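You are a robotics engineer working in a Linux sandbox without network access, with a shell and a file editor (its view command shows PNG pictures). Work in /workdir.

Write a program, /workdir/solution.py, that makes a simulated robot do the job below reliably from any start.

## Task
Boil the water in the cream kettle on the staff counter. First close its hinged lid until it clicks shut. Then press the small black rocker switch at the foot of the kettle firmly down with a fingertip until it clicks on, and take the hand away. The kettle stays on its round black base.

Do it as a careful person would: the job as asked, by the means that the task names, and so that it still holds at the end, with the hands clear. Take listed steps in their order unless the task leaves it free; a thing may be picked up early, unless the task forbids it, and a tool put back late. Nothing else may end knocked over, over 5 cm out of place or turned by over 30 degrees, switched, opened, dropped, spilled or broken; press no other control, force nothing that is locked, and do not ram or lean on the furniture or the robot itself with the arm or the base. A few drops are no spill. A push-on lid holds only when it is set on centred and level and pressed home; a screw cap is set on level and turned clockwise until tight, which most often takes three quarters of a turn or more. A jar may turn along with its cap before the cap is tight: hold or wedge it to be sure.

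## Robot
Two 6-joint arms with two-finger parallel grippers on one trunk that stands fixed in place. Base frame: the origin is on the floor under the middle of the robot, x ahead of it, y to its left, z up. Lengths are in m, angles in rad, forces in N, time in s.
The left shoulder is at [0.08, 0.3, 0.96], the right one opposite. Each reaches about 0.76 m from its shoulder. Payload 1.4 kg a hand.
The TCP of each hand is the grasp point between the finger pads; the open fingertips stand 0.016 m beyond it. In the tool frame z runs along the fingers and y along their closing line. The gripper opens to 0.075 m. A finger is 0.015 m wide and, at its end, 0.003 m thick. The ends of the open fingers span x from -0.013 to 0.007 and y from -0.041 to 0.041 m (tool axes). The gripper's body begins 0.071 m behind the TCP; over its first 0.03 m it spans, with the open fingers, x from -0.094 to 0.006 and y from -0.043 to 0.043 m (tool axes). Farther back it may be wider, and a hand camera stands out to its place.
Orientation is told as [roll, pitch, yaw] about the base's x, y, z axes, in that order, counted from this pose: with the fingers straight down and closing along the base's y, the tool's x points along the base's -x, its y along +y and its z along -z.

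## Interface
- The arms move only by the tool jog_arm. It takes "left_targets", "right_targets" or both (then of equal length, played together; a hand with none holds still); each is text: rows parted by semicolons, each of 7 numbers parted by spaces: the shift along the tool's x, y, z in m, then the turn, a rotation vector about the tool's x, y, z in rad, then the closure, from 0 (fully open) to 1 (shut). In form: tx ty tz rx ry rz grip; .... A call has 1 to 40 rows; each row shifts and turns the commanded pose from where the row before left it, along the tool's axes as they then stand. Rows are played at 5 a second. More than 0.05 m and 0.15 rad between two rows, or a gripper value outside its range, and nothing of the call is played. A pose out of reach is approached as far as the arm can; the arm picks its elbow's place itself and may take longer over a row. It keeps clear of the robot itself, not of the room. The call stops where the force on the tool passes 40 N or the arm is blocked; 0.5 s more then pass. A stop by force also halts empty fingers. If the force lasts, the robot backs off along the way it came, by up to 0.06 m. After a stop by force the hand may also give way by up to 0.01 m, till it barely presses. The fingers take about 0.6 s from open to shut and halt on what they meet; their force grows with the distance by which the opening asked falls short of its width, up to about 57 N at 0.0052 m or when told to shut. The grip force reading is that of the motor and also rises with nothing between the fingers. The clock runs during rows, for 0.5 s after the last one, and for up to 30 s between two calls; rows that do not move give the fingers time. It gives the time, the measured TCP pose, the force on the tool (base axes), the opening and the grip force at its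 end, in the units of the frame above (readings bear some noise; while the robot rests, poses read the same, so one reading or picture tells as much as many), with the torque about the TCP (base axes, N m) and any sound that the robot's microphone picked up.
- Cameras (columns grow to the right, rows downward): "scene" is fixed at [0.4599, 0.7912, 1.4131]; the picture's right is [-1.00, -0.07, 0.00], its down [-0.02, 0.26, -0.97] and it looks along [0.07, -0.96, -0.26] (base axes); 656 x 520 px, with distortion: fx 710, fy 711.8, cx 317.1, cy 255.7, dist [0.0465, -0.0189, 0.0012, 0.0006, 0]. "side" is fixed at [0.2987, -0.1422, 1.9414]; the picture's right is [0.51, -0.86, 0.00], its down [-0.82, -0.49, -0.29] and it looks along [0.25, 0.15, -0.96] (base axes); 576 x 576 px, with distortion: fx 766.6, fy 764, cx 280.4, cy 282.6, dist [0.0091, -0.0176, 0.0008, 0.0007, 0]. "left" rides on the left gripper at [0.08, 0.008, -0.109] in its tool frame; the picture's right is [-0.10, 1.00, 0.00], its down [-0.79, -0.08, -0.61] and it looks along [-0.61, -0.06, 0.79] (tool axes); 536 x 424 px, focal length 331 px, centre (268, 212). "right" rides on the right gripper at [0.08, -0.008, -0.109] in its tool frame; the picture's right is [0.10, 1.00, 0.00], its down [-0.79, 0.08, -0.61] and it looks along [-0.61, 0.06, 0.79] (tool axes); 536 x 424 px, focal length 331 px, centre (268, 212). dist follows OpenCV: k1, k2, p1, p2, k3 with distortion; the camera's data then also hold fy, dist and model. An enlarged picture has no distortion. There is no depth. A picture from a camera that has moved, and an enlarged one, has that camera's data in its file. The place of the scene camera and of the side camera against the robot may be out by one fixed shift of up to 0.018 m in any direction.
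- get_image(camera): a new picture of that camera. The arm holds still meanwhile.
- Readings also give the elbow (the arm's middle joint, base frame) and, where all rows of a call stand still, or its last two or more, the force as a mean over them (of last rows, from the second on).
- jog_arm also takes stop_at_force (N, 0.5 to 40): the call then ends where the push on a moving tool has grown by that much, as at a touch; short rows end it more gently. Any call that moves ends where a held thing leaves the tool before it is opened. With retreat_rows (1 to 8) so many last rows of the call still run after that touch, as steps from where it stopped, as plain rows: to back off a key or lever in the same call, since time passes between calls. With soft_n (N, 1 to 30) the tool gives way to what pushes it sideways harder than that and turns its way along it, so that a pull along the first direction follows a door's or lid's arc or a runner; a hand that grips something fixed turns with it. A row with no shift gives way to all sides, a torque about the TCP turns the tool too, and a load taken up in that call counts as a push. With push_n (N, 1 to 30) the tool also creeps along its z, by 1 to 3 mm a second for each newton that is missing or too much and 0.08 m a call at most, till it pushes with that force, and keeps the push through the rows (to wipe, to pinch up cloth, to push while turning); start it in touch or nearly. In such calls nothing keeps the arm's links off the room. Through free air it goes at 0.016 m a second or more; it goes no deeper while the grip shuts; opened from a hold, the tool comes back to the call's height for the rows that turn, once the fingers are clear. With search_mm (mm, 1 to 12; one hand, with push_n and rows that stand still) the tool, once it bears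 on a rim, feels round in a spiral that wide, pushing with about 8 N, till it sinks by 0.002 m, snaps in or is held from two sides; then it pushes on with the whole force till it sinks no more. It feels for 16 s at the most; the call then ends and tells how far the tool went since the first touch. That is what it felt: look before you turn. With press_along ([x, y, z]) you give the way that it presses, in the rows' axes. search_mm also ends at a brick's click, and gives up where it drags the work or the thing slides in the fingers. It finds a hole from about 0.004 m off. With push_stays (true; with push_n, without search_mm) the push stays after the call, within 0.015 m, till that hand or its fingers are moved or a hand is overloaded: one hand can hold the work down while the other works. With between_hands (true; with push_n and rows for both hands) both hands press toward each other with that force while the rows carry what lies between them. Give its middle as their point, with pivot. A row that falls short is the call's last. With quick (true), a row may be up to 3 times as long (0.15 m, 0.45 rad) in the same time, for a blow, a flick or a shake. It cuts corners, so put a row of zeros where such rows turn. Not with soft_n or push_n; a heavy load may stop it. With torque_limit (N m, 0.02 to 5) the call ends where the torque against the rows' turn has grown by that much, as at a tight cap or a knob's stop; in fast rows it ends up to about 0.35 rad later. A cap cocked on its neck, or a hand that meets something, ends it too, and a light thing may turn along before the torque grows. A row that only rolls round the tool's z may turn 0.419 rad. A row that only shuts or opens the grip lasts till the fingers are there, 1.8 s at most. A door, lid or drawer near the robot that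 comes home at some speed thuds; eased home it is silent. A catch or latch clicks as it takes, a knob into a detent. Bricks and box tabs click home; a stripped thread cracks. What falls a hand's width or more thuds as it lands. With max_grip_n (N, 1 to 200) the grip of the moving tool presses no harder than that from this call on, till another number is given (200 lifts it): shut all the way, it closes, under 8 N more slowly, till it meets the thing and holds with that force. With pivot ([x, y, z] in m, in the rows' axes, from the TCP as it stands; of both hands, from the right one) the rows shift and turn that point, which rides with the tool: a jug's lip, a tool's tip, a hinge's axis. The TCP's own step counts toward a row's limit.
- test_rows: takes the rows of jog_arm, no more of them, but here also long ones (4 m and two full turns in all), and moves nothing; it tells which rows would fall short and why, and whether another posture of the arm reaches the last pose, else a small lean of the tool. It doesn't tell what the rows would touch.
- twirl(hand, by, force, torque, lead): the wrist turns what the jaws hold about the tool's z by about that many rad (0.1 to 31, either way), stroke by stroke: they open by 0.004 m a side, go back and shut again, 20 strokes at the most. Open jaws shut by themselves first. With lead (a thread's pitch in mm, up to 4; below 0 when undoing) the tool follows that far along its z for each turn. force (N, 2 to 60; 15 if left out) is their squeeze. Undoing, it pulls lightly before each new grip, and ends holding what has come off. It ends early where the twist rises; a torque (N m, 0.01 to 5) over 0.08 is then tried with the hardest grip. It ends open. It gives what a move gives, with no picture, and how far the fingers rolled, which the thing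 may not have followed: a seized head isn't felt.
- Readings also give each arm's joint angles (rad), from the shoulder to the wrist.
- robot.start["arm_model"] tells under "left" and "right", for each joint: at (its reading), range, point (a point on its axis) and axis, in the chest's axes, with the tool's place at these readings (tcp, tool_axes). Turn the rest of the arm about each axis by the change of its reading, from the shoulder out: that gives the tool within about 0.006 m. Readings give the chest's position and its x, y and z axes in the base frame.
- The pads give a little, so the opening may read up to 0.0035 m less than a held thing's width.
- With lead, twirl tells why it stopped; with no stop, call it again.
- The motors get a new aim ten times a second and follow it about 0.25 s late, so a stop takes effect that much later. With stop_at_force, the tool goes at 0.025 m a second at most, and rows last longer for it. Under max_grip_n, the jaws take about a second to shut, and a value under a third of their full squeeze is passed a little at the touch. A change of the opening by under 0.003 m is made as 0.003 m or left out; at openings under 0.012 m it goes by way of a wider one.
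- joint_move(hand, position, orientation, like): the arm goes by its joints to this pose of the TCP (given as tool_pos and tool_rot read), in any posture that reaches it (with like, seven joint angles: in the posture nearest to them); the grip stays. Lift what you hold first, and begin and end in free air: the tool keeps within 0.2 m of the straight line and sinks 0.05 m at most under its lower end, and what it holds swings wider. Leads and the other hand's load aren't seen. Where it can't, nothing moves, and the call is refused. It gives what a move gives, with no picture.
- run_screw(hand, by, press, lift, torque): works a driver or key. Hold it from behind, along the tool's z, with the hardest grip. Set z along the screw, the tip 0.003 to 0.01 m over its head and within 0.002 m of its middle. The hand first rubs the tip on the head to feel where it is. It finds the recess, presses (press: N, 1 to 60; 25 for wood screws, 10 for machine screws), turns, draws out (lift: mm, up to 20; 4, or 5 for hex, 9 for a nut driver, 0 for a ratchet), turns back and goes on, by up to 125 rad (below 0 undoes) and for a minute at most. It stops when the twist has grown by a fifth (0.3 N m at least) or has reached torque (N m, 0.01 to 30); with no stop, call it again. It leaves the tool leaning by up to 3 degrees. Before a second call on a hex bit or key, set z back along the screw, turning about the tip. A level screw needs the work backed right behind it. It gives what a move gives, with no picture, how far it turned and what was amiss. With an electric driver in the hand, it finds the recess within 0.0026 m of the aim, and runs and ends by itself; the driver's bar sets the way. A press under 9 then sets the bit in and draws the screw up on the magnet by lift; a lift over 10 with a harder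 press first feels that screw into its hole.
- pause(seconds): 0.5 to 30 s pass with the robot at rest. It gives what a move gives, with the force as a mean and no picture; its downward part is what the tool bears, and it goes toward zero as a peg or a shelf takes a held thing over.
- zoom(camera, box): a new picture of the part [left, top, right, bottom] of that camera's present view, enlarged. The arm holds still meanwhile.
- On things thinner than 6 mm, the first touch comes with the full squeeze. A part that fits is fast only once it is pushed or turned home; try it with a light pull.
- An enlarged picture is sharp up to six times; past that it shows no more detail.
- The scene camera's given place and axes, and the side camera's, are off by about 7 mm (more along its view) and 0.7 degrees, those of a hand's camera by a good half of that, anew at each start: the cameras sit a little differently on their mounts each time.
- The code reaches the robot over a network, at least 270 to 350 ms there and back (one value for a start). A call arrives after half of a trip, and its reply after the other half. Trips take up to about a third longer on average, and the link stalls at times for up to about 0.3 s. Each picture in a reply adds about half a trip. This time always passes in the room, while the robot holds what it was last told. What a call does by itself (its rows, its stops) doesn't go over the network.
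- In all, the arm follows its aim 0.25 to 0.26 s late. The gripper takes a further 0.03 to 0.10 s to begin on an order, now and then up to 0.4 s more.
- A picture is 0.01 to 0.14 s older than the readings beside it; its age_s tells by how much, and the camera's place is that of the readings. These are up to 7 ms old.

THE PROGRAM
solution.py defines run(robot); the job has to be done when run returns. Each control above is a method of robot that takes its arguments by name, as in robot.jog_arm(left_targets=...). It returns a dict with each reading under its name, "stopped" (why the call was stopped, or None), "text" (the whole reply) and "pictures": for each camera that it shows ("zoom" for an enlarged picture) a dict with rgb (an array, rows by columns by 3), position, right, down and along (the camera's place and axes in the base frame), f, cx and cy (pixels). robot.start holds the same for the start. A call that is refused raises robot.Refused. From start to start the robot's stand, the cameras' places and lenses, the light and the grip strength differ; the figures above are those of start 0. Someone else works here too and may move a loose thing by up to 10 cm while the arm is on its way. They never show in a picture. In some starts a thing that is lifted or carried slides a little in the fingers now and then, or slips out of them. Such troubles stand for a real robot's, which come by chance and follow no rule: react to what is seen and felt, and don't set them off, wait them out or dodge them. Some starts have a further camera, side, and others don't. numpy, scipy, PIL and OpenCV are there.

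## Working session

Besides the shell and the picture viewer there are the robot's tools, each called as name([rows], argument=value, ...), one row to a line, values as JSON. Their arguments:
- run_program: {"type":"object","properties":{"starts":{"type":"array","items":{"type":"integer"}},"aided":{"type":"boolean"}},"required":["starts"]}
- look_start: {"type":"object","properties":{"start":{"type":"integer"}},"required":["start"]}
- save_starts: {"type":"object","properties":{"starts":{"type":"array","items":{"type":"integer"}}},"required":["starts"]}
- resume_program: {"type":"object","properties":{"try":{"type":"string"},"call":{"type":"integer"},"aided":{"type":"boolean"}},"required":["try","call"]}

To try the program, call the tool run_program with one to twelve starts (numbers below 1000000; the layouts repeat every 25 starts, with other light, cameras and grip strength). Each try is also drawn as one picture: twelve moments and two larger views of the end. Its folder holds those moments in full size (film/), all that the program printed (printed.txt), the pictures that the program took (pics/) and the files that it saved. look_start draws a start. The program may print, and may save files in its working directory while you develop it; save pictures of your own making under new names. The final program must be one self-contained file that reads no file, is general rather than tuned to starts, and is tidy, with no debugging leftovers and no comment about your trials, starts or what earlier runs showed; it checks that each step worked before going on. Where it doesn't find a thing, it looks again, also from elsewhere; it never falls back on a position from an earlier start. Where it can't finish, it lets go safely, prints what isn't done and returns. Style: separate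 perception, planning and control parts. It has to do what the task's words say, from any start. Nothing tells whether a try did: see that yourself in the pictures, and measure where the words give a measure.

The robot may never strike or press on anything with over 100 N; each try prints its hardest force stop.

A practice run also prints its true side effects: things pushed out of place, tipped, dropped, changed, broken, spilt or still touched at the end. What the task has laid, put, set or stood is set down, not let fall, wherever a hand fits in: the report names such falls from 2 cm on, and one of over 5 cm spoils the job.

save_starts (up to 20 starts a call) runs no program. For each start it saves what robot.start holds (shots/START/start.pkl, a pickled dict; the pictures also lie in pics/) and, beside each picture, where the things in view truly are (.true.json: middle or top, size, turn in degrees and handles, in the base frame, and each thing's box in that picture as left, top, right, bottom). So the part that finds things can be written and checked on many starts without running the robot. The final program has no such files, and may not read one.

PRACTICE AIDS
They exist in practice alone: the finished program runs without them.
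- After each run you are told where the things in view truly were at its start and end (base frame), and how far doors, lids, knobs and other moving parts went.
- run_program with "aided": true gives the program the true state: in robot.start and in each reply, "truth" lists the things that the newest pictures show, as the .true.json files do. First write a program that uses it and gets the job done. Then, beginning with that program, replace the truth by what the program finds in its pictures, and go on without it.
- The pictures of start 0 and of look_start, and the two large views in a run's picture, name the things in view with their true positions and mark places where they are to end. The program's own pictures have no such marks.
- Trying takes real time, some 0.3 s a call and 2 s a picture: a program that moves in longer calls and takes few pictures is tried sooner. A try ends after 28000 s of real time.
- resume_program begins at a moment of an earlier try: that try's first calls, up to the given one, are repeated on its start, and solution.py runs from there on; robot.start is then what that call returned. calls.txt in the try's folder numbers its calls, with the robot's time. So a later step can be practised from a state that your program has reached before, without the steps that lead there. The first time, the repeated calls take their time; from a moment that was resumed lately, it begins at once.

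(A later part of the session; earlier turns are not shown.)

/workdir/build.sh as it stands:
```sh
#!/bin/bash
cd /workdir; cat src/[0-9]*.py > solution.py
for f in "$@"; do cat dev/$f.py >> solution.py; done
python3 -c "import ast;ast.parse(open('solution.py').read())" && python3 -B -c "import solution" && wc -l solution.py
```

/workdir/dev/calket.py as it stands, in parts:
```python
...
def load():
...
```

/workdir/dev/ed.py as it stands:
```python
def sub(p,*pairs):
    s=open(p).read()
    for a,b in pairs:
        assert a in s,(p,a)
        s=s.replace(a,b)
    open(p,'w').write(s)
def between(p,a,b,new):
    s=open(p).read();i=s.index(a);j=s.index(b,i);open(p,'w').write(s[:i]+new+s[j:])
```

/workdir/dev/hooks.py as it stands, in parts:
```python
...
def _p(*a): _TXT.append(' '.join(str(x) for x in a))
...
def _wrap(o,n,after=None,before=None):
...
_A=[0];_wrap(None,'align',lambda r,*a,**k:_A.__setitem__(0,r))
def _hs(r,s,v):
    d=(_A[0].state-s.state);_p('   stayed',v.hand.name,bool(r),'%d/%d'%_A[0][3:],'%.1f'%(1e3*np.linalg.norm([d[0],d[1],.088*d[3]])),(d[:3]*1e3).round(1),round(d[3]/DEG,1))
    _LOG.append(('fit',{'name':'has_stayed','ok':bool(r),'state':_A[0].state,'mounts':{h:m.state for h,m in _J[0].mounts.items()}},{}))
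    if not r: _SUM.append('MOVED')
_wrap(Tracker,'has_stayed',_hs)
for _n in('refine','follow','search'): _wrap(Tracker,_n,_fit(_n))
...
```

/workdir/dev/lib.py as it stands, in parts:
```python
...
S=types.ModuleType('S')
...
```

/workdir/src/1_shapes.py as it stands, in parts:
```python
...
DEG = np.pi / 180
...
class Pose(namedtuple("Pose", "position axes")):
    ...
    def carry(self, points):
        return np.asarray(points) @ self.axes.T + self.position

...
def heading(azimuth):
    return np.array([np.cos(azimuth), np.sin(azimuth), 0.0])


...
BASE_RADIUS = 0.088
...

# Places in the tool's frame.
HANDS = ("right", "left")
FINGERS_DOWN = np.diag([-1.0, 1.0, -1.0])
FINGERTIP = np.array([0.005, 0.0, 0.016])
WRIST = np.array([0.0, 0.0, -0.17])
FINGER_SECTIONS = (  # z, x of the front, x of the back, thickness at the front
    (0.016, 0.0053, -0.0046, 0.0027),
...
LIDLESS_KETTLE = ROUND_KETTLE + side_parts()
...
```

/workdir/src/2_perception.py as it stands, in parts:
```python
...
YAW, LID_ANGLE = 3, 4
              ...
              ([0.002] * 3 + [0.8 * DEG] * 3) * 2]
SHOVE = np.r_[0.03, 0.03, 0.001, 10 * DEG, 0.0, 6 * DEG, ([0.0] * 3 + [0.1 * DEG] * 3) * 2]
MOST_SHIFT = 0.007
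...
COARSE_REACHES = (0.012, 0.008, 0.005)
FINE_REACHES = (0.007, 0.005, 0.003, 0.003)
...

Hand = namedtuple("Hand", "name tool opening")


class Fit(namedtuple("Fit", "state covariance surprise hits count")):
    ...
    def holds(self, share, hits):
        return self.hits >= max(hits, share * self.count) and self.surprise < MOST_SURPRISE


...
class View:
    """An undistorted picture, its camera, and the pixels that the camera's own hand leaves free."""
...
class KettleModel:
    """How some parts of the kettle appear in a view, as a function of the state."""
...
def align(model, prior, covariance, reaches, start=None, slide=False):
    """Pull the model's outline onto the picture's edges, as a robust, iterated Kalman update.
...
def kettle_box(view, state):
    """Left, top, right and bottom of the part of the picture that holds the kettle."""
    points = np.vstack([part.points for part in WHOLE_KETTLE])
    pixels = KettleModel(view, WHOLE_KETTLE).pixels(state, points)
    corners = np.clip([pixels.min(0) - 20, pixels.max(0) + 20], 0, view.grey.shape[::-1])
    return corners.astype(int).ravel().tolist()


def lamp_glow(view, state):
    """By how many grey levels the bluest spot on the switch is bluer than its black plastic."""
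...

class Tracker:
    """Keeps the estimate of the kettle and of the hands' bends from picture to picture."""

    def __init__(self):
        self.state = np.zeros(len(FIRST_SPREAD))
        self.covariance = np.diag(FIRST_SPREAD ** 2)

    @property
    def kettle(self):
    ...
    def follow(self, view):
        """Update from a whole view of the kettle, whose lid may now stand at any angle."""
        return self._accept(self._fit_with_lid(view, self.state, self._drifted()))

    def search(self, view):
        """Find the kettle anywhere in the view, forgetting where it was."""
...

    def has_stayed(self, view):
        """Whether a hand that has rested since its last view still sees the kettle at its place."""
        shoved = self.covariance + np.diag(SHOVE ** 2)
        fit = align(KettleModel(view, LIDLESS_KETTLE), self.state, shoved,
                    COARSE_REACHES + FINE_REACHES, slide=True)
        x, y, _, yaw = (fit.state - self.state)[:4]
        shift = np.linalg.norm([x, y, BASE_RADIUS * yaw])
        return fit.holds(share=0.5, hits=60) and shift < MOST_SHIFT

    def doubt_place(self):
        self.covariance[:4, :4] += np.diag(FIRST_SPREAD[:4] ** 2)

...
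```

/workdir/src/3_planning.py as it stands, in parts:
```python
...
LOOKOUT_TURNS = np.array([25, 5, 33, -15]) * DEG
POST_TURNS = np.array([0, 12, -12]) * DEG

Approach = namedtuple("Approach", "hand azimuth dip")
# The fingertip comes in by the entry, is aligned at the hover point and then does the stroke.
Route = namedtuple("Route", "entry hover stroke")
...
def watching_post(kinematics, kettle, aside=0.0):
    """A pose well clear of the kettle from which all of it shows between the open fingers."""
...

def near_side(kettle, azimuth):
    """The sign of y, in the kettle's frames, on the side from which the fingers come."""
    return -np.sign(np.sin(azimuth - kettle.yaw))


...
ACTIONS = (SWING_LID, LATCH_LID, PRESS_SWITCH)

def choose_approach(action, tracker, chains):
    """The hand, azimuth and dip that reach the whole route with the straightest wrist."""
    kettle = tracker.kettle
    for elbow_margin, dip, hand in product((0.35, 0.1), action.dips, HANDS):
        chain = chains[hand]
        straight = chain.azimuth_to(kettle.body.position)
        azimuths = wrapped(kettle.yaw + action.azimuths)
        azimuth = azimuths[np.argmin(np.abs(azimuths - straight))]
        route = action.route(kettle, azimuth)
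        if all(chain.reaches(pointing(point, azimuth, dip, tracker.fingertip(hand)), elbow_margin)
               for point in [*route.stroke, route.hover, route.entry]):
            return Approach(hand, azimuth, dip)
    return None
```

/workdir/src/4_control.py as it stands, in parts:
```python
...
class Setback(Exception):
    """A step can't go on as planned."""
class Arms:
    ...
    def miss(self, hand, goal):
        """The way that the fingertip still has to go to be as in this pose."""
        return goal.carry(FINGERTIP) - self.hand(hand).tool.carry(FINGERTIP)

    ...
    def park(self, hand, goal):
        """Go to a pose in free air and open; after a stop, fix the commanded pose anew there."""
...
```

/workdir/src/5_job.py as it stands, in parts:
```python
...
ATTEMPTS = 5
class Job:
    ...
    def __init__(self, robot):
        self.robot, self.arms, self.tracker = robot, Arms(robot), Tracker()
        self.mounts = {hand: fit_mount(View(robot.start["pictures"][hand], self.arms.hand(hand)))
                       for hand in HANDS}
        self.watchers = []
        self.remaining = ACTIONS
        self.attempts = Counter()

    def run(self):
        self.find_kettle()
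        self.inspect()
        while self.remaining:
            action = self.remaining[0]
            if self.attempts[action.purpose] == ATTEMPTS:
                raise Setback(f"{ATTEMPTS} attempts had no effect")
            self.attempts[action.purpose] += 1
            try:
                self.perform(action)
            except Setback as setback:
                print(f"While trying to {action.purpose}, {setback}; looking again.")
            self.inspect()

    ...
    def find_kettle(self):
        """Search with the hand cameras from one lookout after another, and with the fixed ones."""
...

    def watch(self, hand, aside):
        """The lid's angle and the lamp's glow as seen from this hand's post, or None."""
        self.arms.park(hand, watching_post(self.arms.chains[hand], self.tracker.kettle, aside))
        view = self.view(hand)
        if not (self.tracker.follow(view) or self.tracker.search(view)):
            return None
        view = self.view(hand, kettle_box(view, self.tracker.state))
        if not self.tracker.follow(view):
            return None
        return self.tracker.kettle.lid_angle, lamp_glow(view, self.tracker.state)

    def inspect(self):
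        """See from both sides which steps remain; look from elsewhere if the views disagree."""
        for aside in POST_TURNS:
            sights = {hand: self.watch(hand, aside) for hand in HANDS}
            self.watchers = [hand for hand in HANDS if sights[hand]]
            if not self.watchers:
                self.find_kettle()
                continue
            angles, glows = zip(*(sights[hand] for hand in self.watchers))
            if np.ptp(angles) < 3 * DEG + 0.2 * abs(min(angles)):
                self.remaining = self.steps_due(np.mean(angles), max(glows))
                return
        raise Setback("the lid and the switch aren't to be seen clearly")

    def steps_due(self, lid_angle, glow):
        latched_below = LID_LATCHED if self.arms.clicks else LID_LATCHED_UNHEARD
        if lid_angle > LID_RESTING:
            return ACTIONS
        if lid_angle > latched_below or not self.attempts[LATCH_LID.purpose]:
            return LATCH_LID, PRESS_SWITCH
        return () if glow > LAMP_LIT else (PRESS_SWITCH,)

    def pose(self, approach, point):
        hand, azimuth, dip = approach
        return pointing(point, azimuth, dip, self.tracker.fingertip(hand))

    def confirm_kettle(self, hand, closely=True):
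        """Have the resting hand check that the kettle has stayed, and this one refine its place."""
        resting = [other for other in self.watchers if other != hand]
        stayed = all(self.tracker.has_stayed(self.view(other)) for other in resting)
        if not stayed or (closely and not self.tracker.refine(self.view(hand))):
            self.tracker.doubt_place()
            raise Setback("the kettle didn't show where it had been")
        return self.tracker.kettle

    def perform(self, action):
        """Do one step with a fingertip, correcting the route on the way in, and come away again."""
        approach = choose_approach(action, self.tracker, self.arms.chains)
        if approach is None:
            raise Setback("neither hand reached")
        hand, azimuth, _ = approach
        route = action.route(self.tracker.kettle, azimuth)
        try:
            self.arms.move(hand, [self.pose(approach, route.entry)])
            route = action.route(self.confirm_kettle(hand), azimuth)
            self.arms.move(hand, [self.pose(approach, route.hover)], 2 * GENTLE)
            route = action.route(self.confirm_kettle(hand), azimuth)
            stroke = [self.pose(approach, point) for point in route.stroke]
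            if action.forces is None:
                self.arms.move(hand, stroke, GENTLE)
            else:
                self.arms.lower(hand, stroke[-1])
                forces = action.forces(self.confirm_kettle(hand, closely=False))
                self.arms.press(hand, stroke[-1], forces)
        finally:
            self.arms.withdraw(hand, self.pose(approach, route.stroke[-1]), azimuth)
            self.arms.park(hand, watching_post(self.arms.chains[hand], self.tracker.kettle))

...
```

```bash
cd /workdir && python3 - <<'E'
import glob,re,numpy as np
np.set_printoptions(precision=1,suppress=True,linewidth=200)
rows=[]
for f in sorted(glob.glob('runs/009*/trace.txt')+glob.glob('runs/01[0347]*/trace.txt')):
    t=open(f).read();t=t[t.rindex('latch_route'):];t=t[:t.index('switch_route')]
    h,az=re.match(r"latch_route \('(\w)\w+', (-?\d+)",t).groups();az=np.radians(int(az))
    P=[];F=False;last=None
    for l in t.split('\n'):
        if l.startswith('    F'): 
            F=True
            if not P: P.append(last)
        m=re.search(r'move \w+ [\d.]+ \[([^]]*)\]',l)
        if m:
            last=np.array(m.group(1).split(),float)
            if F: P.append(last);F=False
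    P=np.array(P);s=np.array([np.cos(az),np.sin(az)])
    e=(P[:,:2]-[26,22])@s
    rows.append((-e[:-1].sum(),f[5:18],h,2*(len(P)-1),e[-1]-e[-2],e))
for r in sorted(rows,key=lambda r:r[0]): print('%6.1f %s %s F%2d jump %5.1f'%r[:5],r[5])
E
```

```text
  -5.6 014_start41/t l F14 jump  -0.2 [-0.5  0.1 -0.2  0.4  1.3  2.6  1.8  1.6]
  -4.4 014_start44/t l F16 jump   0.5 [-0.6  0.2 -0.1 -0.2  0.4  1.1  1.7  1.9  2.4]
  -3.1 014_start48/t l F12 jump   1.3 [0.1 0.  0.1 0.1 0.5 2.1 3.4]
  -3.0 013_start24/t l F14 jump   0.8 [-0.6 -0.2 -0.3  0.1  0.6  1.6  1.8  2.6]
  -2.0 013_start35/t l F10 jump   1.1 [ 0.2  0.9  1.  -0.1 -0.   1.1]
  -1.2 013_start32/t l F12 jump   0.2 [ 0.5 -0.7 -0.6  0.7  0.3  1.   1.2]
  -1.2 013_start23/t l F 8 jump   1.3 [-0.6  0.7  0.8  0.3  1.6]
  -0.6 014_start49/t l F 6 jump   0.8 [-0.9  1.6 -0.1  0.7]
  -0.5 014_start47/t l F 6 jump   1.2 [-0.7  1.3 -0.2  1.1]
  -0.3 013_start38/t l F 8 jump   1.4 [ 0.8 -0.8 -0.5  0.8  2.2]
  -0.3 013_start34/t l F12 jump   1.9 [-0.6 -0.2 -0.4  0.4  0.6  0.6  2.5]
  -0.2 014_start46/t l F10 jump   1.7 [-0.4 -0.7 -0.5  0.4  1.4  3.1]
  -0.2 013_start22/t l F 8 jump   0.5 [ 0.  -0.8 -0.6  1.6  2. ]
   0.7 014_start45/t l F10 jump   2.8 [ 0.3 -0.9  0.2 -0.2 -0.1  2.7]
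   0.9 014_start42/t l F 8 jump   1.1 [-0.1 -0.8 -0.   0.1  1.2]
   1.7 013_start30/t l F 8 jump   1.6 [ 0.3 -0.9 -1.  -0.1  1.6]
   1.8 010_start13/t l F 8 jump   3.4 [ 0.  -0.8 -0.6 -0.3  3. ]
   2.0 013_start31/t r F 8 jump  -0.0 [-1.  -0.6 -0.3 -0.1 -0.2]
   2.1 014_start39/t l F 8 jump   3.2 [-0.8 -0.6 -0.4 -0.4  2.8]
   3.0 014_start43/t l F 8 jump   1.4 [-0.7 -0.8 -0.8 -0.7  0.6]
   3.7 010_start14/t r F12 jump   2.0 [ 0.7 -0.7 -2.1 -1.  -0.9  0.2  2.2]
   5.0 013_start33/t r F14 jump   0.2 [-0.1 -1.9 -1.5 -1.5 -1.3  0.4  1.   1.2]
   6.4 014_start36/t l F 8 jump   1.4 [-0.  -1.6 -2.4 -2.3 -1. ]
   6.8 013_start36/t l F 8 jump   1.5 [-0.1 -1.8 -2.7 -2.3 -0.8]
   7.9 010_start11/t l F10 jump   3.6 [-0.6 -1.9 -1.7 -1.9 -1.7  2. ]
   8.3 010_start12/t r F12 jump   0.4 [ 0.8 -1.8 -2.2 -2.  -1.7 -1.4 -1.1]
  12.6 009_start9/tr l F 6 jump  -0.1 [-3.1 -3.9 -5.6 -5.7]
  12.7 014_start40/t l F14 jump   0.5 [ 3.4 -0.2 -4.3 -4.1 -5.  -2.  -0.5  0. ]
  14.0 009_start4/tr l F10 jump   0.4 [-2.7 -2.3 -2.7 -3.1 -3.2 -2.8]
  14.2 009_start10/t l F 8 jump  -2.5 [-3.3 -3.3 -3.4 -4.2 -6.7]
  16.1 017_start7315 l F16 jump  20.0 [ 3.5 -1.5 -5.5 -5.7 -2.5 -1.9 -1.6 -0.9 19. ]
  16.5 009_start5/tr l F10 jump   2.1 [-2.8 -3.4 -3.6 -3.9 -2.9 -0.8]
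  20.5 013_start37/t l F14 jump  -0.1 [ 0.2 -2.5 -2.7 -5.3 -5.8 -3.2 -1.2 -1.3]
  21.4 009_start3/tr r F12 jump   1.9 [-3.1 -4.1 -3.8 -3.5 -3.4 -3.5 -1.7]
  22.4 009_start8/tr r F10 jump   1.0 [-2.9 -4.3 -5.4 -5.3 -4.5 -3.5]
  32.2 009_start6/tr r F14 jump   4.2 [-3.3 -3.9 -6.  -5.6 -4.4 -4.6 -4.5 -0.2]
  39.1 009_start7/tr l F14 jump   1.4 [-3.5 -3.9 -5.6 -6.4 -6.1 -7.8 -5.9 -4.5]
```

```bash
cd /workdir && cat > dev/inj_c.py <<'E'
_ca=choose_approach
def choose_approach(action,tracker,chains):
    global HANDS
    HANDS=("left",)
    try: r=_ca(action,tracker,chains)
    finally: HANDS=("right","left")
    return r or _ca(action,tracker,chains)
E
./build.sh hooks inj_c
```

```text
1003 solution.py
```

run_program(starts=[7315,32,40,44,31], aided=true)

```text
start 7315: the program ran to its end; ended at 154 s after 114 calls; force stops 0; side effects: none; picture: runs/018_start7315/film.png
truly, at the start (base frame, m): kettle lid middle [0.691, -0.003, 1.132], turned to 81.8 degrees (shut 0.0, open 82.0); kettle switch middle [0.593, -0.005, 0.898], turned to -0.0 degrees (shut 0.0, open 14.0); mug middle [0.72, -0.3, 0.907], turned -155.0 degrees; mug middle [0.72, -0.45, 0.907], turned -129.0 degrees; microwave timer dial middle [0.74, 0.427, 0.957], turned to 0.0 degrees (shut 0.0, open 300.0); kettle base middle [0.69, 0.05, 0.871], turned -90.0 degrees; microwave power dial middle [0.74, 0.427, 1.054], turned to 180.0 degrees (shut 0.0, open 180.0); kettle middle [0.69, 0.019, 0.974], turned -90.0 degrees
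truly, at the end (base frame, m): kettle lid middle [0.691, 0.047, 1.075], turned to -0.0 degrees (shut 0.0, open 82.0); kettle switch middle [0.595, -0.005, 0.889], turned to 14.0 degrees (shut 0.0, open 14.0); kettle middle [0.69, 0.019, 0.974], turned -90.0 degrees; kettle base middle [0.69, 0.05, 0.871], turned -90.0 degrees; mug middle [0.72, -0.3, 0.907], turned -155.0 degrees; microwave power dial middle [0.74, 0.427, 1.054], turned to 180.0 degrees (shut 0.0, open 180.0)
truly, parts that move: kettle lid turns from 0 (shut) to 82 (open) degrees: 81.8 at the start, -0 to 81.8 on the way, -0 at the end; kettle switch turns from 0 (shut) to 14 (open) degrees: -0 at the start, -0 to 14 on the way, 14 at the end; microwave timer dial turns from 0 (shut) to 300 (open) degrees: 0 at the start, 0 to 0 on the way, 0 at the end; microwave power dial turns from 0 (shut) to 180 (open) degrees: 180 at the start, 180 to 180 on the way, 180 at the end
While trying to swing the lid down, the kettle didn't show where it had been; looking again.
While trying to switch the kettle on, the left arm stopped: out of reach; looking again.
While trying to switch the kettle on, the left arm stopped: out of reach; looking again.
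While trying to switch the kettle on, the left arm stopped: out of reach; looking again.
While trying to switch the kettle on, the left arm stopped: out of reach; looking again.
Done: the lid is latched, the kettle is switched on and the hands are clear.
FAIL-follow | swing l5 MOVED | swing l5 | latch l20 [ 27.9  19.7 225.4] 16.0N c1 [ 27.3  19.2 221.1] | switch l48 | switch l48 | switch l48 | switch l48 sw[110.6  -0.1  41.7] 7.5N c1 sw[112.3   0.   35.3] t 153.1

start 32: the program ran to its end; ended at 146 s after 108 calls; force stops 0; side effects: none; picture: runs/018_start32/film.png
truly, at the start (base frame, m): kettle lid middle [0.691, -0.003, 1.132], turned to 81.8 degrees (shut 0.0, open 82.0); kettle switch middle [0.593, -0.005, 0.898], turned to -0.0 degrees (shut 0.0, open 14.0); mug middle [0.72, -0.3, 0.907], turned -155.0 degrees; mug middle [0.72, -0.45, 0.907], turned -129.0 degrees; microwave timer dial middle [0.74, 0.427, 0.957], turned to 0.0 degrees (shut 0.0, open 300.0); kettle base middle [0.69, 0.05, 0.871], turned -90.0 degrees; microwave power dial middle [0.74, 0.427, 1.054], turned to 180.0 degrees (shut 0.0, open 180.0); kettle middle [0.69, 0.019, 0.974], turned -90.0 degrees
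truly, at the end (base frame, m): kettle lid middle [0.691, 0.047, 1.075], turned to -0.0 degrees (shut 0.0, open 82.0); kettle switch middle [0.593, -0.006, 0.898], turned to 0.0 degrees (shut 0.0, open 14.0); kettle middle [0.69, 0.019, 0.974], turned -90.0 degrees; kettle base middle [0.69, 0.05, 0.871], turned -90.0 degrees; mug middle [0.72, -0.3, 0.907], turned -155.0 degrees; microwave power dial middle [0.74, 0.427, 1.054], turned to 180.0 degrees (shut 0.0, open 180.0)
truly, parts that move: kettle lid turns from 0 (shut) to 82 (open) degrees: 81.8 at the start, -0 to 81.8 on the way, -0 at the end; kettle switch turns from 0 (shut) to 14 (open) degrees: -0 at the start, -0 to -0 on the way, 0 at the end; microwave timer dial turns from 0 (shut) to 300 (open) degrees: 0 at the start, 0 to 0 on the way, 0 at the end; microwave power dial turns from 0 (shut) to 180 (open) degrees: 180 at the start, 180 to 180 on the way, 180 at the end
While trying to switch the kettle on, the left arm stopped: out of reach; looking again.
While trying to switch the kettle on, the left arm stopped: out of reach; looking again.
While trying to switch the kettle on, the left arm stopped: out of reach; looking again.
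While trying to switch the kettle on, the left arm stopped: out of reach; looking again.
While trying to switch the kettle on, the left arm stopped: out of reach; looking again.
Not done: switch the kettle on (5 attempts had no effect).
| swing l0 | latch l20 [ 24.7  18.8 227.2] 12.0N c1 [ 26.8  19.7 222.6] | switch l44 | switch l44 | switch l44 | switch l44 | switch l44 t 146.0

start 40: the program ran to its end; ended at 110 s after 75 calls; force stops 0; side effects: none; picture: runs/018_start40/film.png
truly, at the start (base frame, m): kettle lid middle [0.691, -0.003, 1.132], turned to 81.8 degrees (shut 0.0, open 82.0); kettle switch middle [0.593, -0.005, 0.898], turned to -0.0 degrees (shut 0.0, open 14.0); mug middle [0.72, -0.3, 0.907], turned -155.0 degrees; mug middle [0.72, -0.45, 0.907], turned -129.0 degrees; kettle base middle [0.69, 0.05, 0.871], turned -90.0 degrees; kettle middle [0.69, 0.019, 0.974], turned -90.0 degrees
truly, at the end (base frame, m): kettle lid middle [0.691, 0.047, 1.075], turned to -0.0 degrees (shut 0.0, open 82.0); kettle switch middle [0.595, -0.005, 0.889], turned to 14.0 degrees (shut 0.0, open 14.0); kettle middle [0.69, 0.019, 0.974], turned -90.0 degrees; kettle base middle [0.69, 0.05, 0.871], turned -90.0 degrees; mug middle [0.72, -0.3, 0.907], turned -155.0 degrees; microwave timer dial middle [0.74, 0.427, 0.957], turned to 0.0 degrees (shut 0.0, open 300.0)
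truly, parts that move: kettle lid turns from 0 (shut) to 82 (open) degrees: 81.8 at the start, -0 to 81.8 on the way, -0 at the end; kettle switch turns from 0 (shut) to 14 (open) degrees: -0 at the start, -0 to 14 on the way, 14 at the end; microwave timer dial turns from 0 (shut) to 300 (open) degrees: 0 at the start, 0 to 0 on the way, 0 at the end
Done: the lid is latched, the kettle is switched on and the hands are clear.
| swing l5 | latch l20 [ 27.1  18.7 225.8] 14.0N c1 [ 25.7  17.7 222.4] | switch l48 sw[105.6  -2.2  41.7] 9.0N c1 sw[109.2  -1.2  41.7] t 109.0

start 44: the program ran to its end; ended at 170 s after 124 calls; force stops 0; side effects: none; picture: runs/018_start44/film.png
truly, at the start (base frame, m): kettle lid middle [0.691, -0.053, 1.132], turned to 81.8 degrees (shut 0.0, open 82.0); kettle switch middle [0.593, -0.055, 0.898], turned to -0.0 degrees (shut 0.0, open 14.0); mug middle [0.72, -0.35, 0.907], turned -155.0 degrees; microwave timer dial middle [0.74, 0.377, 0.957], turned to 0.0 degrees (shut 0.0, open 300.0); mug middle [0.72, -0.5, 0.907], turned -129.0 degrees; microwave power dial middle [0.74, 0.377, 1.054], turned to 180.0 degrees (shut 0.0, open 180.0); kettle middle [0.69, -0.031, 0.974], turned -90.0 degrees; kettle base middle [0.69, 0.0, 0.871], turned -90.0 degrees; spoon drawer middle [0.718, 0.55, 0.718], slid to 0.0 (shut 0.0, open 0.36)
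truly, at the end (base frame, m): kettle lid middle [0.691, -0.004, 1.075], turned to -0.0 degrees (shut 0.0, open 82.0); kettle switch middle [0.593, -0.056, 0.898], turned to 0.0 degrees (shut 0.0, open 14.0); kettle middle [0.69, -0.032, 0.974], turned -90.0 degrees; kettle base middle [0.69, 0.0, 0.871], turned -90.0 degrees; microwave power dial middle [0.74, 0.377, 1.054], turned to 180.0 degrees (shut 0.0, open 180.0); mug middle [0.72, -0.35, 0.907], turned -155.0 degrees; microwave timer dial middle [0.74, 0.377, 0.957], turned to 0.0 degrees (shut 0.0, open 300.0)
truly, parts that move: kettle lid turns from 0 (shut) to 82 (open) degrees: 81.8 at the start, -0 to 81.8 on the way, -0 at the end; kettle switch turns from 0 (shut) to 14 (open) degrees: -0 at the start, -0 to -0 on the way, 0 at the end; microwave timer dial turns from 0 (shut) to 300 (open) degrees: 0 at the start, 0 to 0 on the way, 0 at the end; microwave power dial turns from 0 (shut) to 180 (open) degrees: 180 at the start, 180 to 180 on the way, 180 at the end; spoon drawer slides from 0 (shut) to 360 (open) mm: 0 at the start, 0 to 0 on the way, 0 at the end
While trying to swing the lid down, the left arm stopped: out of reach; looking again.
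While trying to switch the kettle on, the left arm stopped: out of reach; looking again.
While trying to switch the kettle on, the left arm stopped: out of reach; looking again.
While trying to switch the kettle on, the left arm stopped: out of reach; looking again.
While trying to switch the kettle on, the left arm stopped: out of reach; looking again.
While trying to switch the kettle on, the left arm stopped: out of reach; looking again.
Not done: switch the kettle on (5 attempts had no effect).
| swing l-5 | swing l-5 | latch l15 [ 25.3  21.3 227.3] 16.0N c1 [ 27.9  20.7 220.6] | switch l40 | switch l40 | switch l40 | switch l40 | switch l40 t 170.3

start 31: the program ran to its end; ended at 94 s after 71 calls; force stops 0; side effects: none; picture: runs/018_start31/film.png
truly, at the start (base frame, m): kettle lid middle [0.691, -0.103, 1.132], turned to 81.8 degrees (shut 0.0, open 82.0); kettle switch middle [0.593, -0.105, 0.898], turned to -0.0 degrees (shut 0.0, open 14.0); microwave timer dial middle [0.74, 0.326, 0.957], turned to 0.0 degrees (shut 0.0, open 300.0); kettle middle [0.69, -0.081, 0.974], turned -90.0 degrees; microwave power dial middle [0.74, 0.326, 1.054], turned to 180.0 degrees (shut 0.0, open 180.0); kettle base middle [0.69, -0.05, 0.871], turned -90.0 degrees; mug middle [0.72, -0.55, 0.907], turned -129.0 degrees; spoon drawer middle [0.718, 0.5, 0.718], slid to 0.0 (shut 0.0, open 0.36)
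truly, at the end (base frame, m): kettle lid middle [0.691, -0.103, 1.132], turned to 81.8 degrees (shut 0.0, open 82.0); kettle switch middle [0.593, -0.105, 0.898], turned to -0.0 degrees (shut 0.0, open 14.0); kettle middle [0.69, -0.081, 0.974], turned -90.0 degrees; kettle base middle [0.69, -0.05, 0.871], turned -90.0 degrees; microwave power dial middle [0.74, 0.326, 1.054], turned to 180.0 degrees (shut 0.0, open 180.0); microwave timer dial middle [0.74, 0.326, 0.957], turned to 0.0 degrees (shut 0.0, open 300.0)
truly, parts that move: kettle lid turns from 0 (shut) to 82 (open) degrees: 81.8 at the start, 81.8 to 81.8 on the way, 81.8 at the end; kettle switch turns from 0 (shut) to 14 (open) degrees: -0 at the start, -0 to -0 on the way, -0 at the end; microwave timer dial turns from 0 (shut) to 300 (open) degrees: 0 at the start, 0 to 0 on the way, 0 at the end; microwave power dial turns from 0 (shut) to 180 (open) degrees: 180 at the start, 180 to 180 on the way, 180 at the end; spoon drawer slides from 0 (shut) to 360 (open) mm: 0 at the start, 0 to 0 on the way, 0 at the end
While trying to swing the lid down, the kettle didn't show where it had been; looking again.
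While trying to swing the lid down, the kettle didn't show where it had been; looking again.
While trying to swing the lid down, the kettle didn't show where it had been; looking again.
While trying to swing the lid down, the kettle didn't show where it had been; looking again.
While trying to swing the lid down, the kettle didn't show where it had been; looking again.
Not done: swing the lid down, press the lid shut, switch the kettle on (5 attempts had no effect).
| swing l-15 FAIL-refine | swing l-15 FAIL-refine | swing l-15 FAIL-refine | swing l-15 FAIL-refine | swing l-15 FAIL-refine t 93.4
```

```bash
cd /workdir && head -24 runs/018_start7315/trace.txt | cut -c1-170; grep -m2 "refine" runs/018_start31/trace.txt | cut -c1-120; python3 - <<'E'
import pickle,numpy as np
for s in (32,44):
    L=pickle.load(open('runs/018_start%d/log.pkl'%s,'rb'));n=0
    for f in L:
        if f[0]=='jog_arm':
            k=[l for l in f[2]['text'].split('\n') if 'out of reach' in l]
            if k and n<2: n+=1;print(s,f[2]['t'],k,f[2]['left_tool_pos'],f[2]['right_tool_pos'],f[2]['left_joint angles'])
E
```

```text
     move right 3.2 [ 402.  -141.3 1061.7] [-3.2, -1.3, -5.3] 
     move left 6.0 [ 401.9  140.5 1062.1] [0.7, 0.3, -3.2] 
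   search right f331 True 226/278 s1.2 [0.688 0.066 0.892] [90.5 -2.8  0.4] [-0.  0.  0.] [ 0.6  1.4 -0.9] glow 4 tip [-207.6  289.8  167.2] true 81.8 -0.0
     move right 9.6 [-144.1  245.3  209.5] [-8.3, -5.3, -8.5] 
   follow right f331 True 241/251 s1.6 [0.685 0.06  0.878] [90.3 82.9 -1. ] [-1.  0. -1.] [ 1.2  3.  -0.6] glow 4 tip [-142.6  244.9  221.2] true 81.8 -0.0
   follow right f434 True 301/328 s0.8 [0.683 0.059 0.875] [90.4 82.9 -1.1] [-1.  0. -1.] [ 1.1  3.5 -0.7] glow 6 tip [-142.3  244.9  224. ] true 81.8 -0.0
     move left 11.9 [102.  263.4 209.4] [-7.5, 1.7, -7.5] 
   follow left f331 False 132/304 s1.5 [0.686 0.056 0.873] [90.2  0.7 -1.3] [ 0.  0. -3.] [ 1.6 -2.8  2.8] glow 12 tip [102.  263.4 209.4] true 81.8 -0.0
   search left f331 True 289/297 s1.8 [0.71  0.068 0.854] [92.4 80.9 -0.1] [ 1. -0. -0.] [-0.4 -4.8  0.1] glow 2 tip [100.6 276.5 240.5] true 81.8 -0.0
   follow left f445 True 390/406 s0.6 [0.713 0.067 0.857] [92.5 81.5  0.3] [ 1. -0.  0.] [-0.4 -5.3  0.2] glow 2 tip [101.4 277.5 237.6] true 81.8 -0.0
swing_route ('left', -18, 5)
     move left 16.7 [-59.6 125.2 292.5] [-0.2, 1.6, -0.3] 
   stayed right False 133/222 18.5 [-16.2  -8.3   1.7] 2.4
     move left 19.1 [-59.3 132.2 315.5] [-0.2, 0.1, -2.2] 
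     move left 20.9 [-26.3 225.2 339.1] [3.8, -2.6, 2.9] 
     move left 23.5 [101.  248.8 220.5] [-2.7, 0.0, -2.5] 
     move right 24.7 [-133.1  259.3  211.3] [0.5, 0.5, 2.8] 
   follow right f331 True 238/251 s0.9 [0.684 0.053 0.872] [90.1 82.5  0.4] [-1.  0. -1.] [ 1.3  3.9 -0.6] glow 3 tip [-131.2  224.8  195.4] true 81.8 -0.0
   follow right f397 True 276/298 s0.6 [0.683 0.053 0.871] [90.2 81.9  0.7] [-1.  0. -1.] [ 1.3  4.2 -0.7] glow 5 tip [-130.5  224.1  196.2] true 81.8 -0.0
     move left 27.0 [ 98.5 244.9 220.8] [2.6, -0.6, 2.0] 
   follow left f331 True 297/303 s2.2 [0.695 0.037 0.866] [87.9 81.  -0. ] [ 3. -0. -8.] [ 2.5 -5.7  3.3] glow 2 tip [ 98.4 269.  232.1] true 81.8 -0.0
   follow left f439 True 398/405 s0.3 [0.695 0.037 0.866] [88.  81.5  0.3] [ 3.  0. -9.] [ 2.5 -5.7  3.3] glow 3 tip [ 99.1 269.4 232.4] true 81.8 -0.0
swing_route ('left', -22, 5)
     move left 31.0 [-58.3 126.  293.9] [-7.3, 7.1, -3.0] 
   refine left f331 False 26/49 s0.8 [ 0.7   -0.052  0.862] [90.1 82.1  0.5] [-1. -1.  1.] [-0.1 -3.   2.2] glow 0 tip [
   refine left f331 False 27/47 s0.8 [ 0.701 -0.052  0.863] [90.  82.9  0.6] [-1. -1.  1.] [ 0.1 -3.1  2.5] glow 0 tip [
32 77.1 ['left hand out of reach, approached as far as the arm can: row 8 (row 8: the arm would meet the other arm; short by 0.021 m and 0.035 rad)'] [0.4983, 0.025, 1.015] [0.4375, -0.0894, 1.0915] [0.632, 0.463, 0.0, 1.258, 0.688, 1.874, 0.314]
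32 90.8 ['left hand out of reach, approached as far as the arm can: row 8 (row 8: the arm would meet the other arm; short by 0.016 m and 0.017 rad)'] [0.4995, 0.0238, 1.0144] [0.4375, -0.0895, 1.0916] [0.632, 0.466, 0.0, 1.257, 0.682, 1.876, 0.316]
44 17.9 ['left hand out of reach, approached as far as the arm can: row 2 (row 2: the arm would meet the other arm; short by 0.011 m and 0.0 rad)'] [0.5652, -0.0626, 1.1715] [0.4345, -0.1167, 1.1082] [0.724, 0.452, 0.0, 1.384, -0.372, 1.953, -0.03]
44 102.0 ['left hand out of reach, approached as far as the arm can: row 7 (row 7: the arm would meet the other arm; short by 0.014 m and 0.017 rad)'] [0.4884, -0.0101, 1.0181] [0.43, -0.1265, 1.0862] [0.709, 0.482, 0.0, 1.241, 0.651, 1.916, 0.326]
```

```bash
cd /workdir && cp -r src dev/src_v1 && python3 -B - <<'E'
import sys;sys.path.insert(0,'dev')
from ed import *
sub('src/2_perception.py',
('SHOVE = np.r_[0.03, 0.03, 0.001, 10 * DEG, 0.0, 6 * DEG, ([0.0] * 3 + [0.1 * DEG] * 3) * 2]',
 'SHOVE = np.r_[0.03, 0.03, 0.001, 10 * DEG, DEG, 6 * DEG, ([0.0001] * 3 + [0.1 * DEG] * 3) * 2]'),
('''Hand = namedtuple("Hand", "name tool opening")
''','''Hand = namedtuple("Hand", "name tool opening")
Sight = namedtuple("Sight", "state glow")
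'''),
('''class Tracker:''','''def has_stayed(view, seen):
    """Whether a hand that has rested since it saw this state still sees the kettle there."""
    fit = align(KettleModel(view, LIDLESS_KETTLE), seen, np.diag(SHOVE ** 2),
                COARSE_REACHES + FINE_REACHES, slide=True)
    x, y, _, yaw = (fit.state - seen)[:4]
    return fit.holds(share=0.5, hits=60) and np.linalg.norm([x, y, BASE_RADIUS * yaw]) < MOST_SHIFT


class Tracker:'''))
between('src/2_perception.py','    def has_stayed(self, view):','    def doubt_place','')

sub('src/3_planning.py',
('''POST_TURNS = np.array([0, 12, -12]) * DEG
''','''POST_TURNS = np.array([0, 12, -12]) * DEG
OUT_OF_THE_WAY = {"right": 22 * DEG, "left": -22 * DEG}
HAND_CLEARANCE = 0.15
'''),
('''def near_side(''','''def in_the_way(resting, poses):
    """Whether a resting tool stands too near to the other hand at any of these poses."""
    points = np.vstack([pose.carry(np.linspace(FINGERTIP, WRIST, 5)) for pose in poses])
    return np.linalg.norm(points - resting.position, axis=1).min() < HAND_CLEARANCE


def near_side('''),
('''def choose_approach(action, tracker, chains):
    """The hand, azimuth and dip that reach the whole route with the straightest wrist."""
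    kettle = tracker.kettle
    for elbow_margin, dip, hand in product((0.35, 0.1), action.dips, HANDS):
''','''def choose_approach(action, tracker, chains, tried):
    """The least tried hand and dip that reach the whole route, with the straightest wrist."""
    kettle, uses = tracker.kettle, Counter((dip, hand) for hand, _, dip in filter(None, tried))
    options = sorted(product((0.35, 0.1), action.dips, HANDS), key=lambda option: uses[option[1:]])
    for elbow_margin, dip, hand in options:
'''))

sub('src/5_job.py',
('''        self.watchers = []
''','''        self.sights = {}
'''),
('''        self.attempts = Counter()
''','''        self.attempts = {action.purpose: [] for action in ACTIONS}
'''),
('''            if self.attempts[action.purpose] == ATTEMPTS:
                raise Setback(f"{ATTEMPTS} attempts had no effect")
            self.attempts[action.purpose] += 1
            try:
                self.perform(action)
''','''            tried = self.attempts[action.purpose]
            if len(tried) == ATTEMPTS:
                raise Setback(f"{ATTEMPTS} attempts had no effect")
            tried.append(choose_approach(action, self.tracker, self.arms.chains, tried))
            try:
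                self.perform(action, tried[-1])
'''),
('''        resting = [other for other in self.watchers if other != hand]
        stayed = all(self.tracker.has_stayed(self.view(other)) for other in resting)
''','''        other = OTHER_HAND[hand]
        stayed = other not in self.sights or has_stayed(self.view(other), self.sights[other].state)
'''),
('''    def perform(self, action):
        """Do one step with a fingertip, correcting the route on the way in, and come away again."""
        approach = choose_approach(action, self.tracker, self.arms.chains)
''','''    def make_room(self, approach, route):
        """Have the resting hand watch from farther aside if it stands in the way."""
        other = OTHER_HAND[approach.hand]
        poses = [self.pose(approach, point) for point in (route.entry, route.hover, *route.stroke)]
        if in_the_way(self.arms.hand(other).tool, poses):
            self.watch(other, OUT_OF_THE_WAY[other])

    def perform(self, action, approach):
        """Do one step with a fingertip, correcting the route on the way in, and come away again."""
'''),
('''        route = action.route(self.tracker.kettle, azimuth)
        try:
''','''        self.make_room(approach, action.route(self.tracker.kettle, azimuth))
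        route = action.route(self.tracker.kettle, azimuth)
        try:
'''))
between('src/5_job.py','    def watch(self','    def steps_due','''    def watch(self, hand, aside):
        """Look at the kettle from this hand's post and note the sight, if it is clear."""
        self.sights.pop(hand, None)
        self.arms.park(hand, watching_post(self.arms.chains[hand], self.tracker.kettle, aside))
        view = self.view(hand)
        if not self.tracker.follow(view):
            if not self.tracker.search(view):
                return
            self.sights.clear()  # The kettle isn't where the other hand saw it.
        view = self.view(hand, kettle_box(view, self.tracker.state))
        if self.tracker.follow(view):
            self.sights[hand] = Sight(self.tracker.state, lamp_glow(view, self.tracker.state))

    def inspect(self):
        """See from both sides which steps remain; look from elsewhere if the views disagree."""
        for aside in POST_TURNS:
            self.sights.clear()
            for hand in HANDS * 2:
                if hand not in self.sights:
                    self.watch(hand, aside)
            if not self.sights:
                self.find_kettle()
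                continue
            states, glows = zip(*self.sights.values())
            angles = [state[LID_ANGLE] for state in states]
            if np.ptp(angles) < 3 * DEG + 0.2 * abs(min(angles)):
                self.remaining = self.steps_due(np.mean(angles), max(glows))
                return
        raise Setback("the lid and the switch aren't to be seen clearly")

''')
sub('src/1_shapes.py',('''# Places in the tool's frame.
HANDS = ("right", "left")
''','''HANDS = ("right", "left")
OTHER_HAND = {"right": "left", "left": "right"}

# Places in the tool's frame.
'''))
sub('dev/hooks.py',("def _hs(r,s,v):\n    d=(_A[0].state-s.state)","def _hs(r,v,seen):\n    d=(_A[0].state-seen)"),("_wrap(Tracker,'has_stayed',_hs)","""_wrap(None,'has_stayed',_hs)
def _iw(r,t,ps):
    d=np.linalg.norm(np.vstack([p.carry(np.linspace(FINGERTIP,WRIST,5)) for p in ps])-t.position,axis=1).min();_SUM.append(('ROOM' if r else 'gap')+'%.0f'%(1e3*d))
_wrap(None,'in_the_way',_iw)"""))
open('dev/inj_c.py','w').write('''
_ca=choose_approach
def choose_approach(action,tracker,chains,tried):
    global HANDS
    if tried: return _ca(action,tracker,chains,tried)
    HANDS=("left",)
    try: r=_ca(action,tracker,chains,tried)
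    finally: HANDS=("right","left")
    return r or _ca(action,tracker,chains,tried)
''')
E
./build.sh hooks inj_c; awk 'length>100' src/*.py; cat dev/inj_a.py dev/inj_b.py
cd dev && cat > t11.py <<'E'
from lib import *
from multiprocessing import Pool
A=[0];al=S.align
def a2(*a,**k): A[0]=al(*a,**k);return A[0]
S.align=a2
def work(f):
    rng=np.random.default_rng(0)
    L=pickle.load(open(f,'rb'));seen={};out=[];miss=[];gap=9;gapf=[]
    for n,k,r in L:
        if 't' in r:
            st=r
            if n=='jog_arm':
                h=list(k)[0][:-8];a=hand(r,h);b=hand(r,S.OTHER_HAND[h])
                if a.opening<.02:
                    d=np.linalg.norm(a.tool.carry(np.linspace(S.FINGERTIP,S.WRIST,5))-b.tool.position,axis=1).min();gap=min(gap,d)
                    if 'other arm' in r['text']: gapf.append(round(d*1e3))
        if n in('get_image','zoom'): cam=k['camera'];pic=r['pictures'][cam if n=='get_image' else 'zoom']
        if n=='fit' and k['name']=='follow' and k['ok']: seen[cam]=k['state']
        if n=='fit' and k['name']=='has_stayed':
            v=S.View(pic,hand(st,cam),k['mounts'][cam]);ok=S.has_stayed(v,seen[cam]);d=A[0].state-seen[cam]
            out.append((ok,1e3*np.linalg.norm([d[0],d[1],.088*d[3]]),A[0].hits/A[0].count,A[0].surprise))
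            for j in range(2):
                s=seen[cam].copy();m=rng.uniform(.01,.1 if j else .03);s[:3]+=m*S.heading(rng.uniform(0,6.28))
                if S.has_stayed(v,s): miss.append(round(m*1e3))
    o=np.array(out);return f[14:27],o[:,0].all(),o[:,1].max().round(1),o[:,2].min().round(2),o[:,3].max().round(1),miss,round(gap*1e3),gapf
for r in Pool(4).map(work,sorted(glob.glob('/workdir/runs/01[3478]*/log.pkl'))): print(*r)
E
OMP_NUM_THREADS=1 python3 -B t11.py
```

```text
1032 solution.py
_done=set();_rng=[None]
def _inj(s,a):
    if _rng[0] is None: _rng[0]=np.random.default_rng(int(s.robot.start['pictures']['scene']['rgb'].sum()))
    if a.purpose in _done: return
    _done.add(a.purpose);r=_rng[0];d=r.choice([.012,.02,.03,.07,.1,.1])*heading(r.uniform(0,6.28));y=r.normal()*.05
    s.tracker.state=s.tracker.state.copy();s.tracker.state[:3]+=d;s.tracker.state[3]+=y;_SUM.append('\nINJ %s %.0f'%(d,y/DEG));_p('INJ',d)
_wrap(Job,'perform',None,_inj)
_deaf={'n':0}
_press=Arms.press
def _dp(s,h,g,f):
    _deaf['on']=True
    try: _press(s,h,g,f)
    finally: _deaf['on']=False
Arms.press=_dp
def _ga(s,n):
    def f(**k):
        r=dict(getattr(s.r,n)(**k));_LOG.append((n,k,r));_T.update(_truth(r))
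        if _deaf.get('on') and r.pop('heard',None): _SUM.append('(click %.1f)'%_F[0])
        return r
    return f
_Rob.__getattr__=_ga
_ri=_Rob.__init__
def _ni(s,r):
    _ri(s,r);s.start['pictures']={k:v for k,v in r.start['pictures'].items() if k!='side'}
_Rob.__init__=_ni
_se=Tracker.search
def _ns(s,v):
    _deaf['n']+=1
    return _deaf['n']>2 and _se(s,v)
Tracker.search=_ns
013_start22/l True 0.5 0.87 0.4 [] 204 []
013_start23/l True 0.6 0.85 0.2 [] 220 []
013_start24/l True 0.6 0.83 0.1 [] 212 []
013_start30/l True 0.6 0.84 0.2 [] 231 []
013_start31/l True 0.4 0.89 0.1 [] 195 []
013_start32/l True 0.5 0.82 0.1 [] 221 []
013_start33/l True 0.4 0.86 0.1 [] 200 []
013_start34/l True 0.3 0.8 0.2 [] 218 []
013_start35/l True 0.6 0.82 0.2 [] 222 []
013_start36/l True 0.6 0.87 0.3 [] 222 []
013_start37/l True 0.5 0.84 0.1 [] 227 []
013_start38/l True 0.7 0.79 0.1 [] 214 []
014_start36/l True 0.5 0.88 0.3 [] 221 []
014_start39/l True 0.3 0.87 0.1 [] 215 []
014_start40/l True 0.5 0.78 0.1 [] 205 []
014_start41/l True 0.6 0.81 0.1 [] 226 []
014_start42/l True 0.5 0.82 0.1 [] 205 []
014_start43/l True 0.6 0.86 0.1 [] 211 []
014_start44/l True 0.7 0.81 0.2 [] 220 []
014_start45/l True 0.5 0.79 0.1 [] 219 []
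014_start46/l True 0.5 0.86 0.1 [] 215 []
014_start47/l True 0.6 0.87 0.1 [] 205 []
014_start48/l True 0.5 0.83 0.1 [] 224 []
014_start49/l True 0.6 0.91 0.1 [] 212 []
017_start7315 True 0.8 0.79 0.1 [] 205 []
018_start31/l True 5.2 0.93 0.3 [] 105 []
018_start32/l True 0.5 0.93 0.1 [] 123 [127, 127, 127, 127, 127]
018_start40/l True 1.0 0.66 0.1 [] 122 []
018_start44/l True 1.4 0.91 0.1 [] 108 [108, 131, 131, 131, 130, 130]
018_start7315 True 5.0 0.61 0.2 [] 124 [134, 132, 133, 132, 133, 131, 145]
```

```bash
cd /workdir && sed -i 's/^HAND_CLEARANCE = 0.15/HAND_CLEARANCE = 0.17/' src/3_planning.py && cat > dev/inj_a.py <<'E'
_done=set();_rng=[None]
def _inj(a,*_):
    s=_J[0]
    if _rng[0] is None: _rng[0]=np.random.default_rng(int(s.robot.start['pictures']['scene']['rgb'].sum()))
    if a.purpose in _done: return
    _done.add(a.purpose);r=_rng[0];d=r.choice([.012,.02,.03,.07,.1,.1])*heading(r.uniform(0,6.28));y=r.normal()*.05
    e=np.r_[d,y,np.zeros(14)]
    s.tracker.state=s.tracker.state+e;s.sights={h:Sight(x.state+e,x.glow) for h,x in s.sights.items()};_SUM.append('\nINJ %s %.0f'%(d,y/DEG));_p('INJ',d)
_wrap(None,'choose_approach',None,_inj)
E
./build.sh hooks inj_c
```

```text
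1032 solution.py
```

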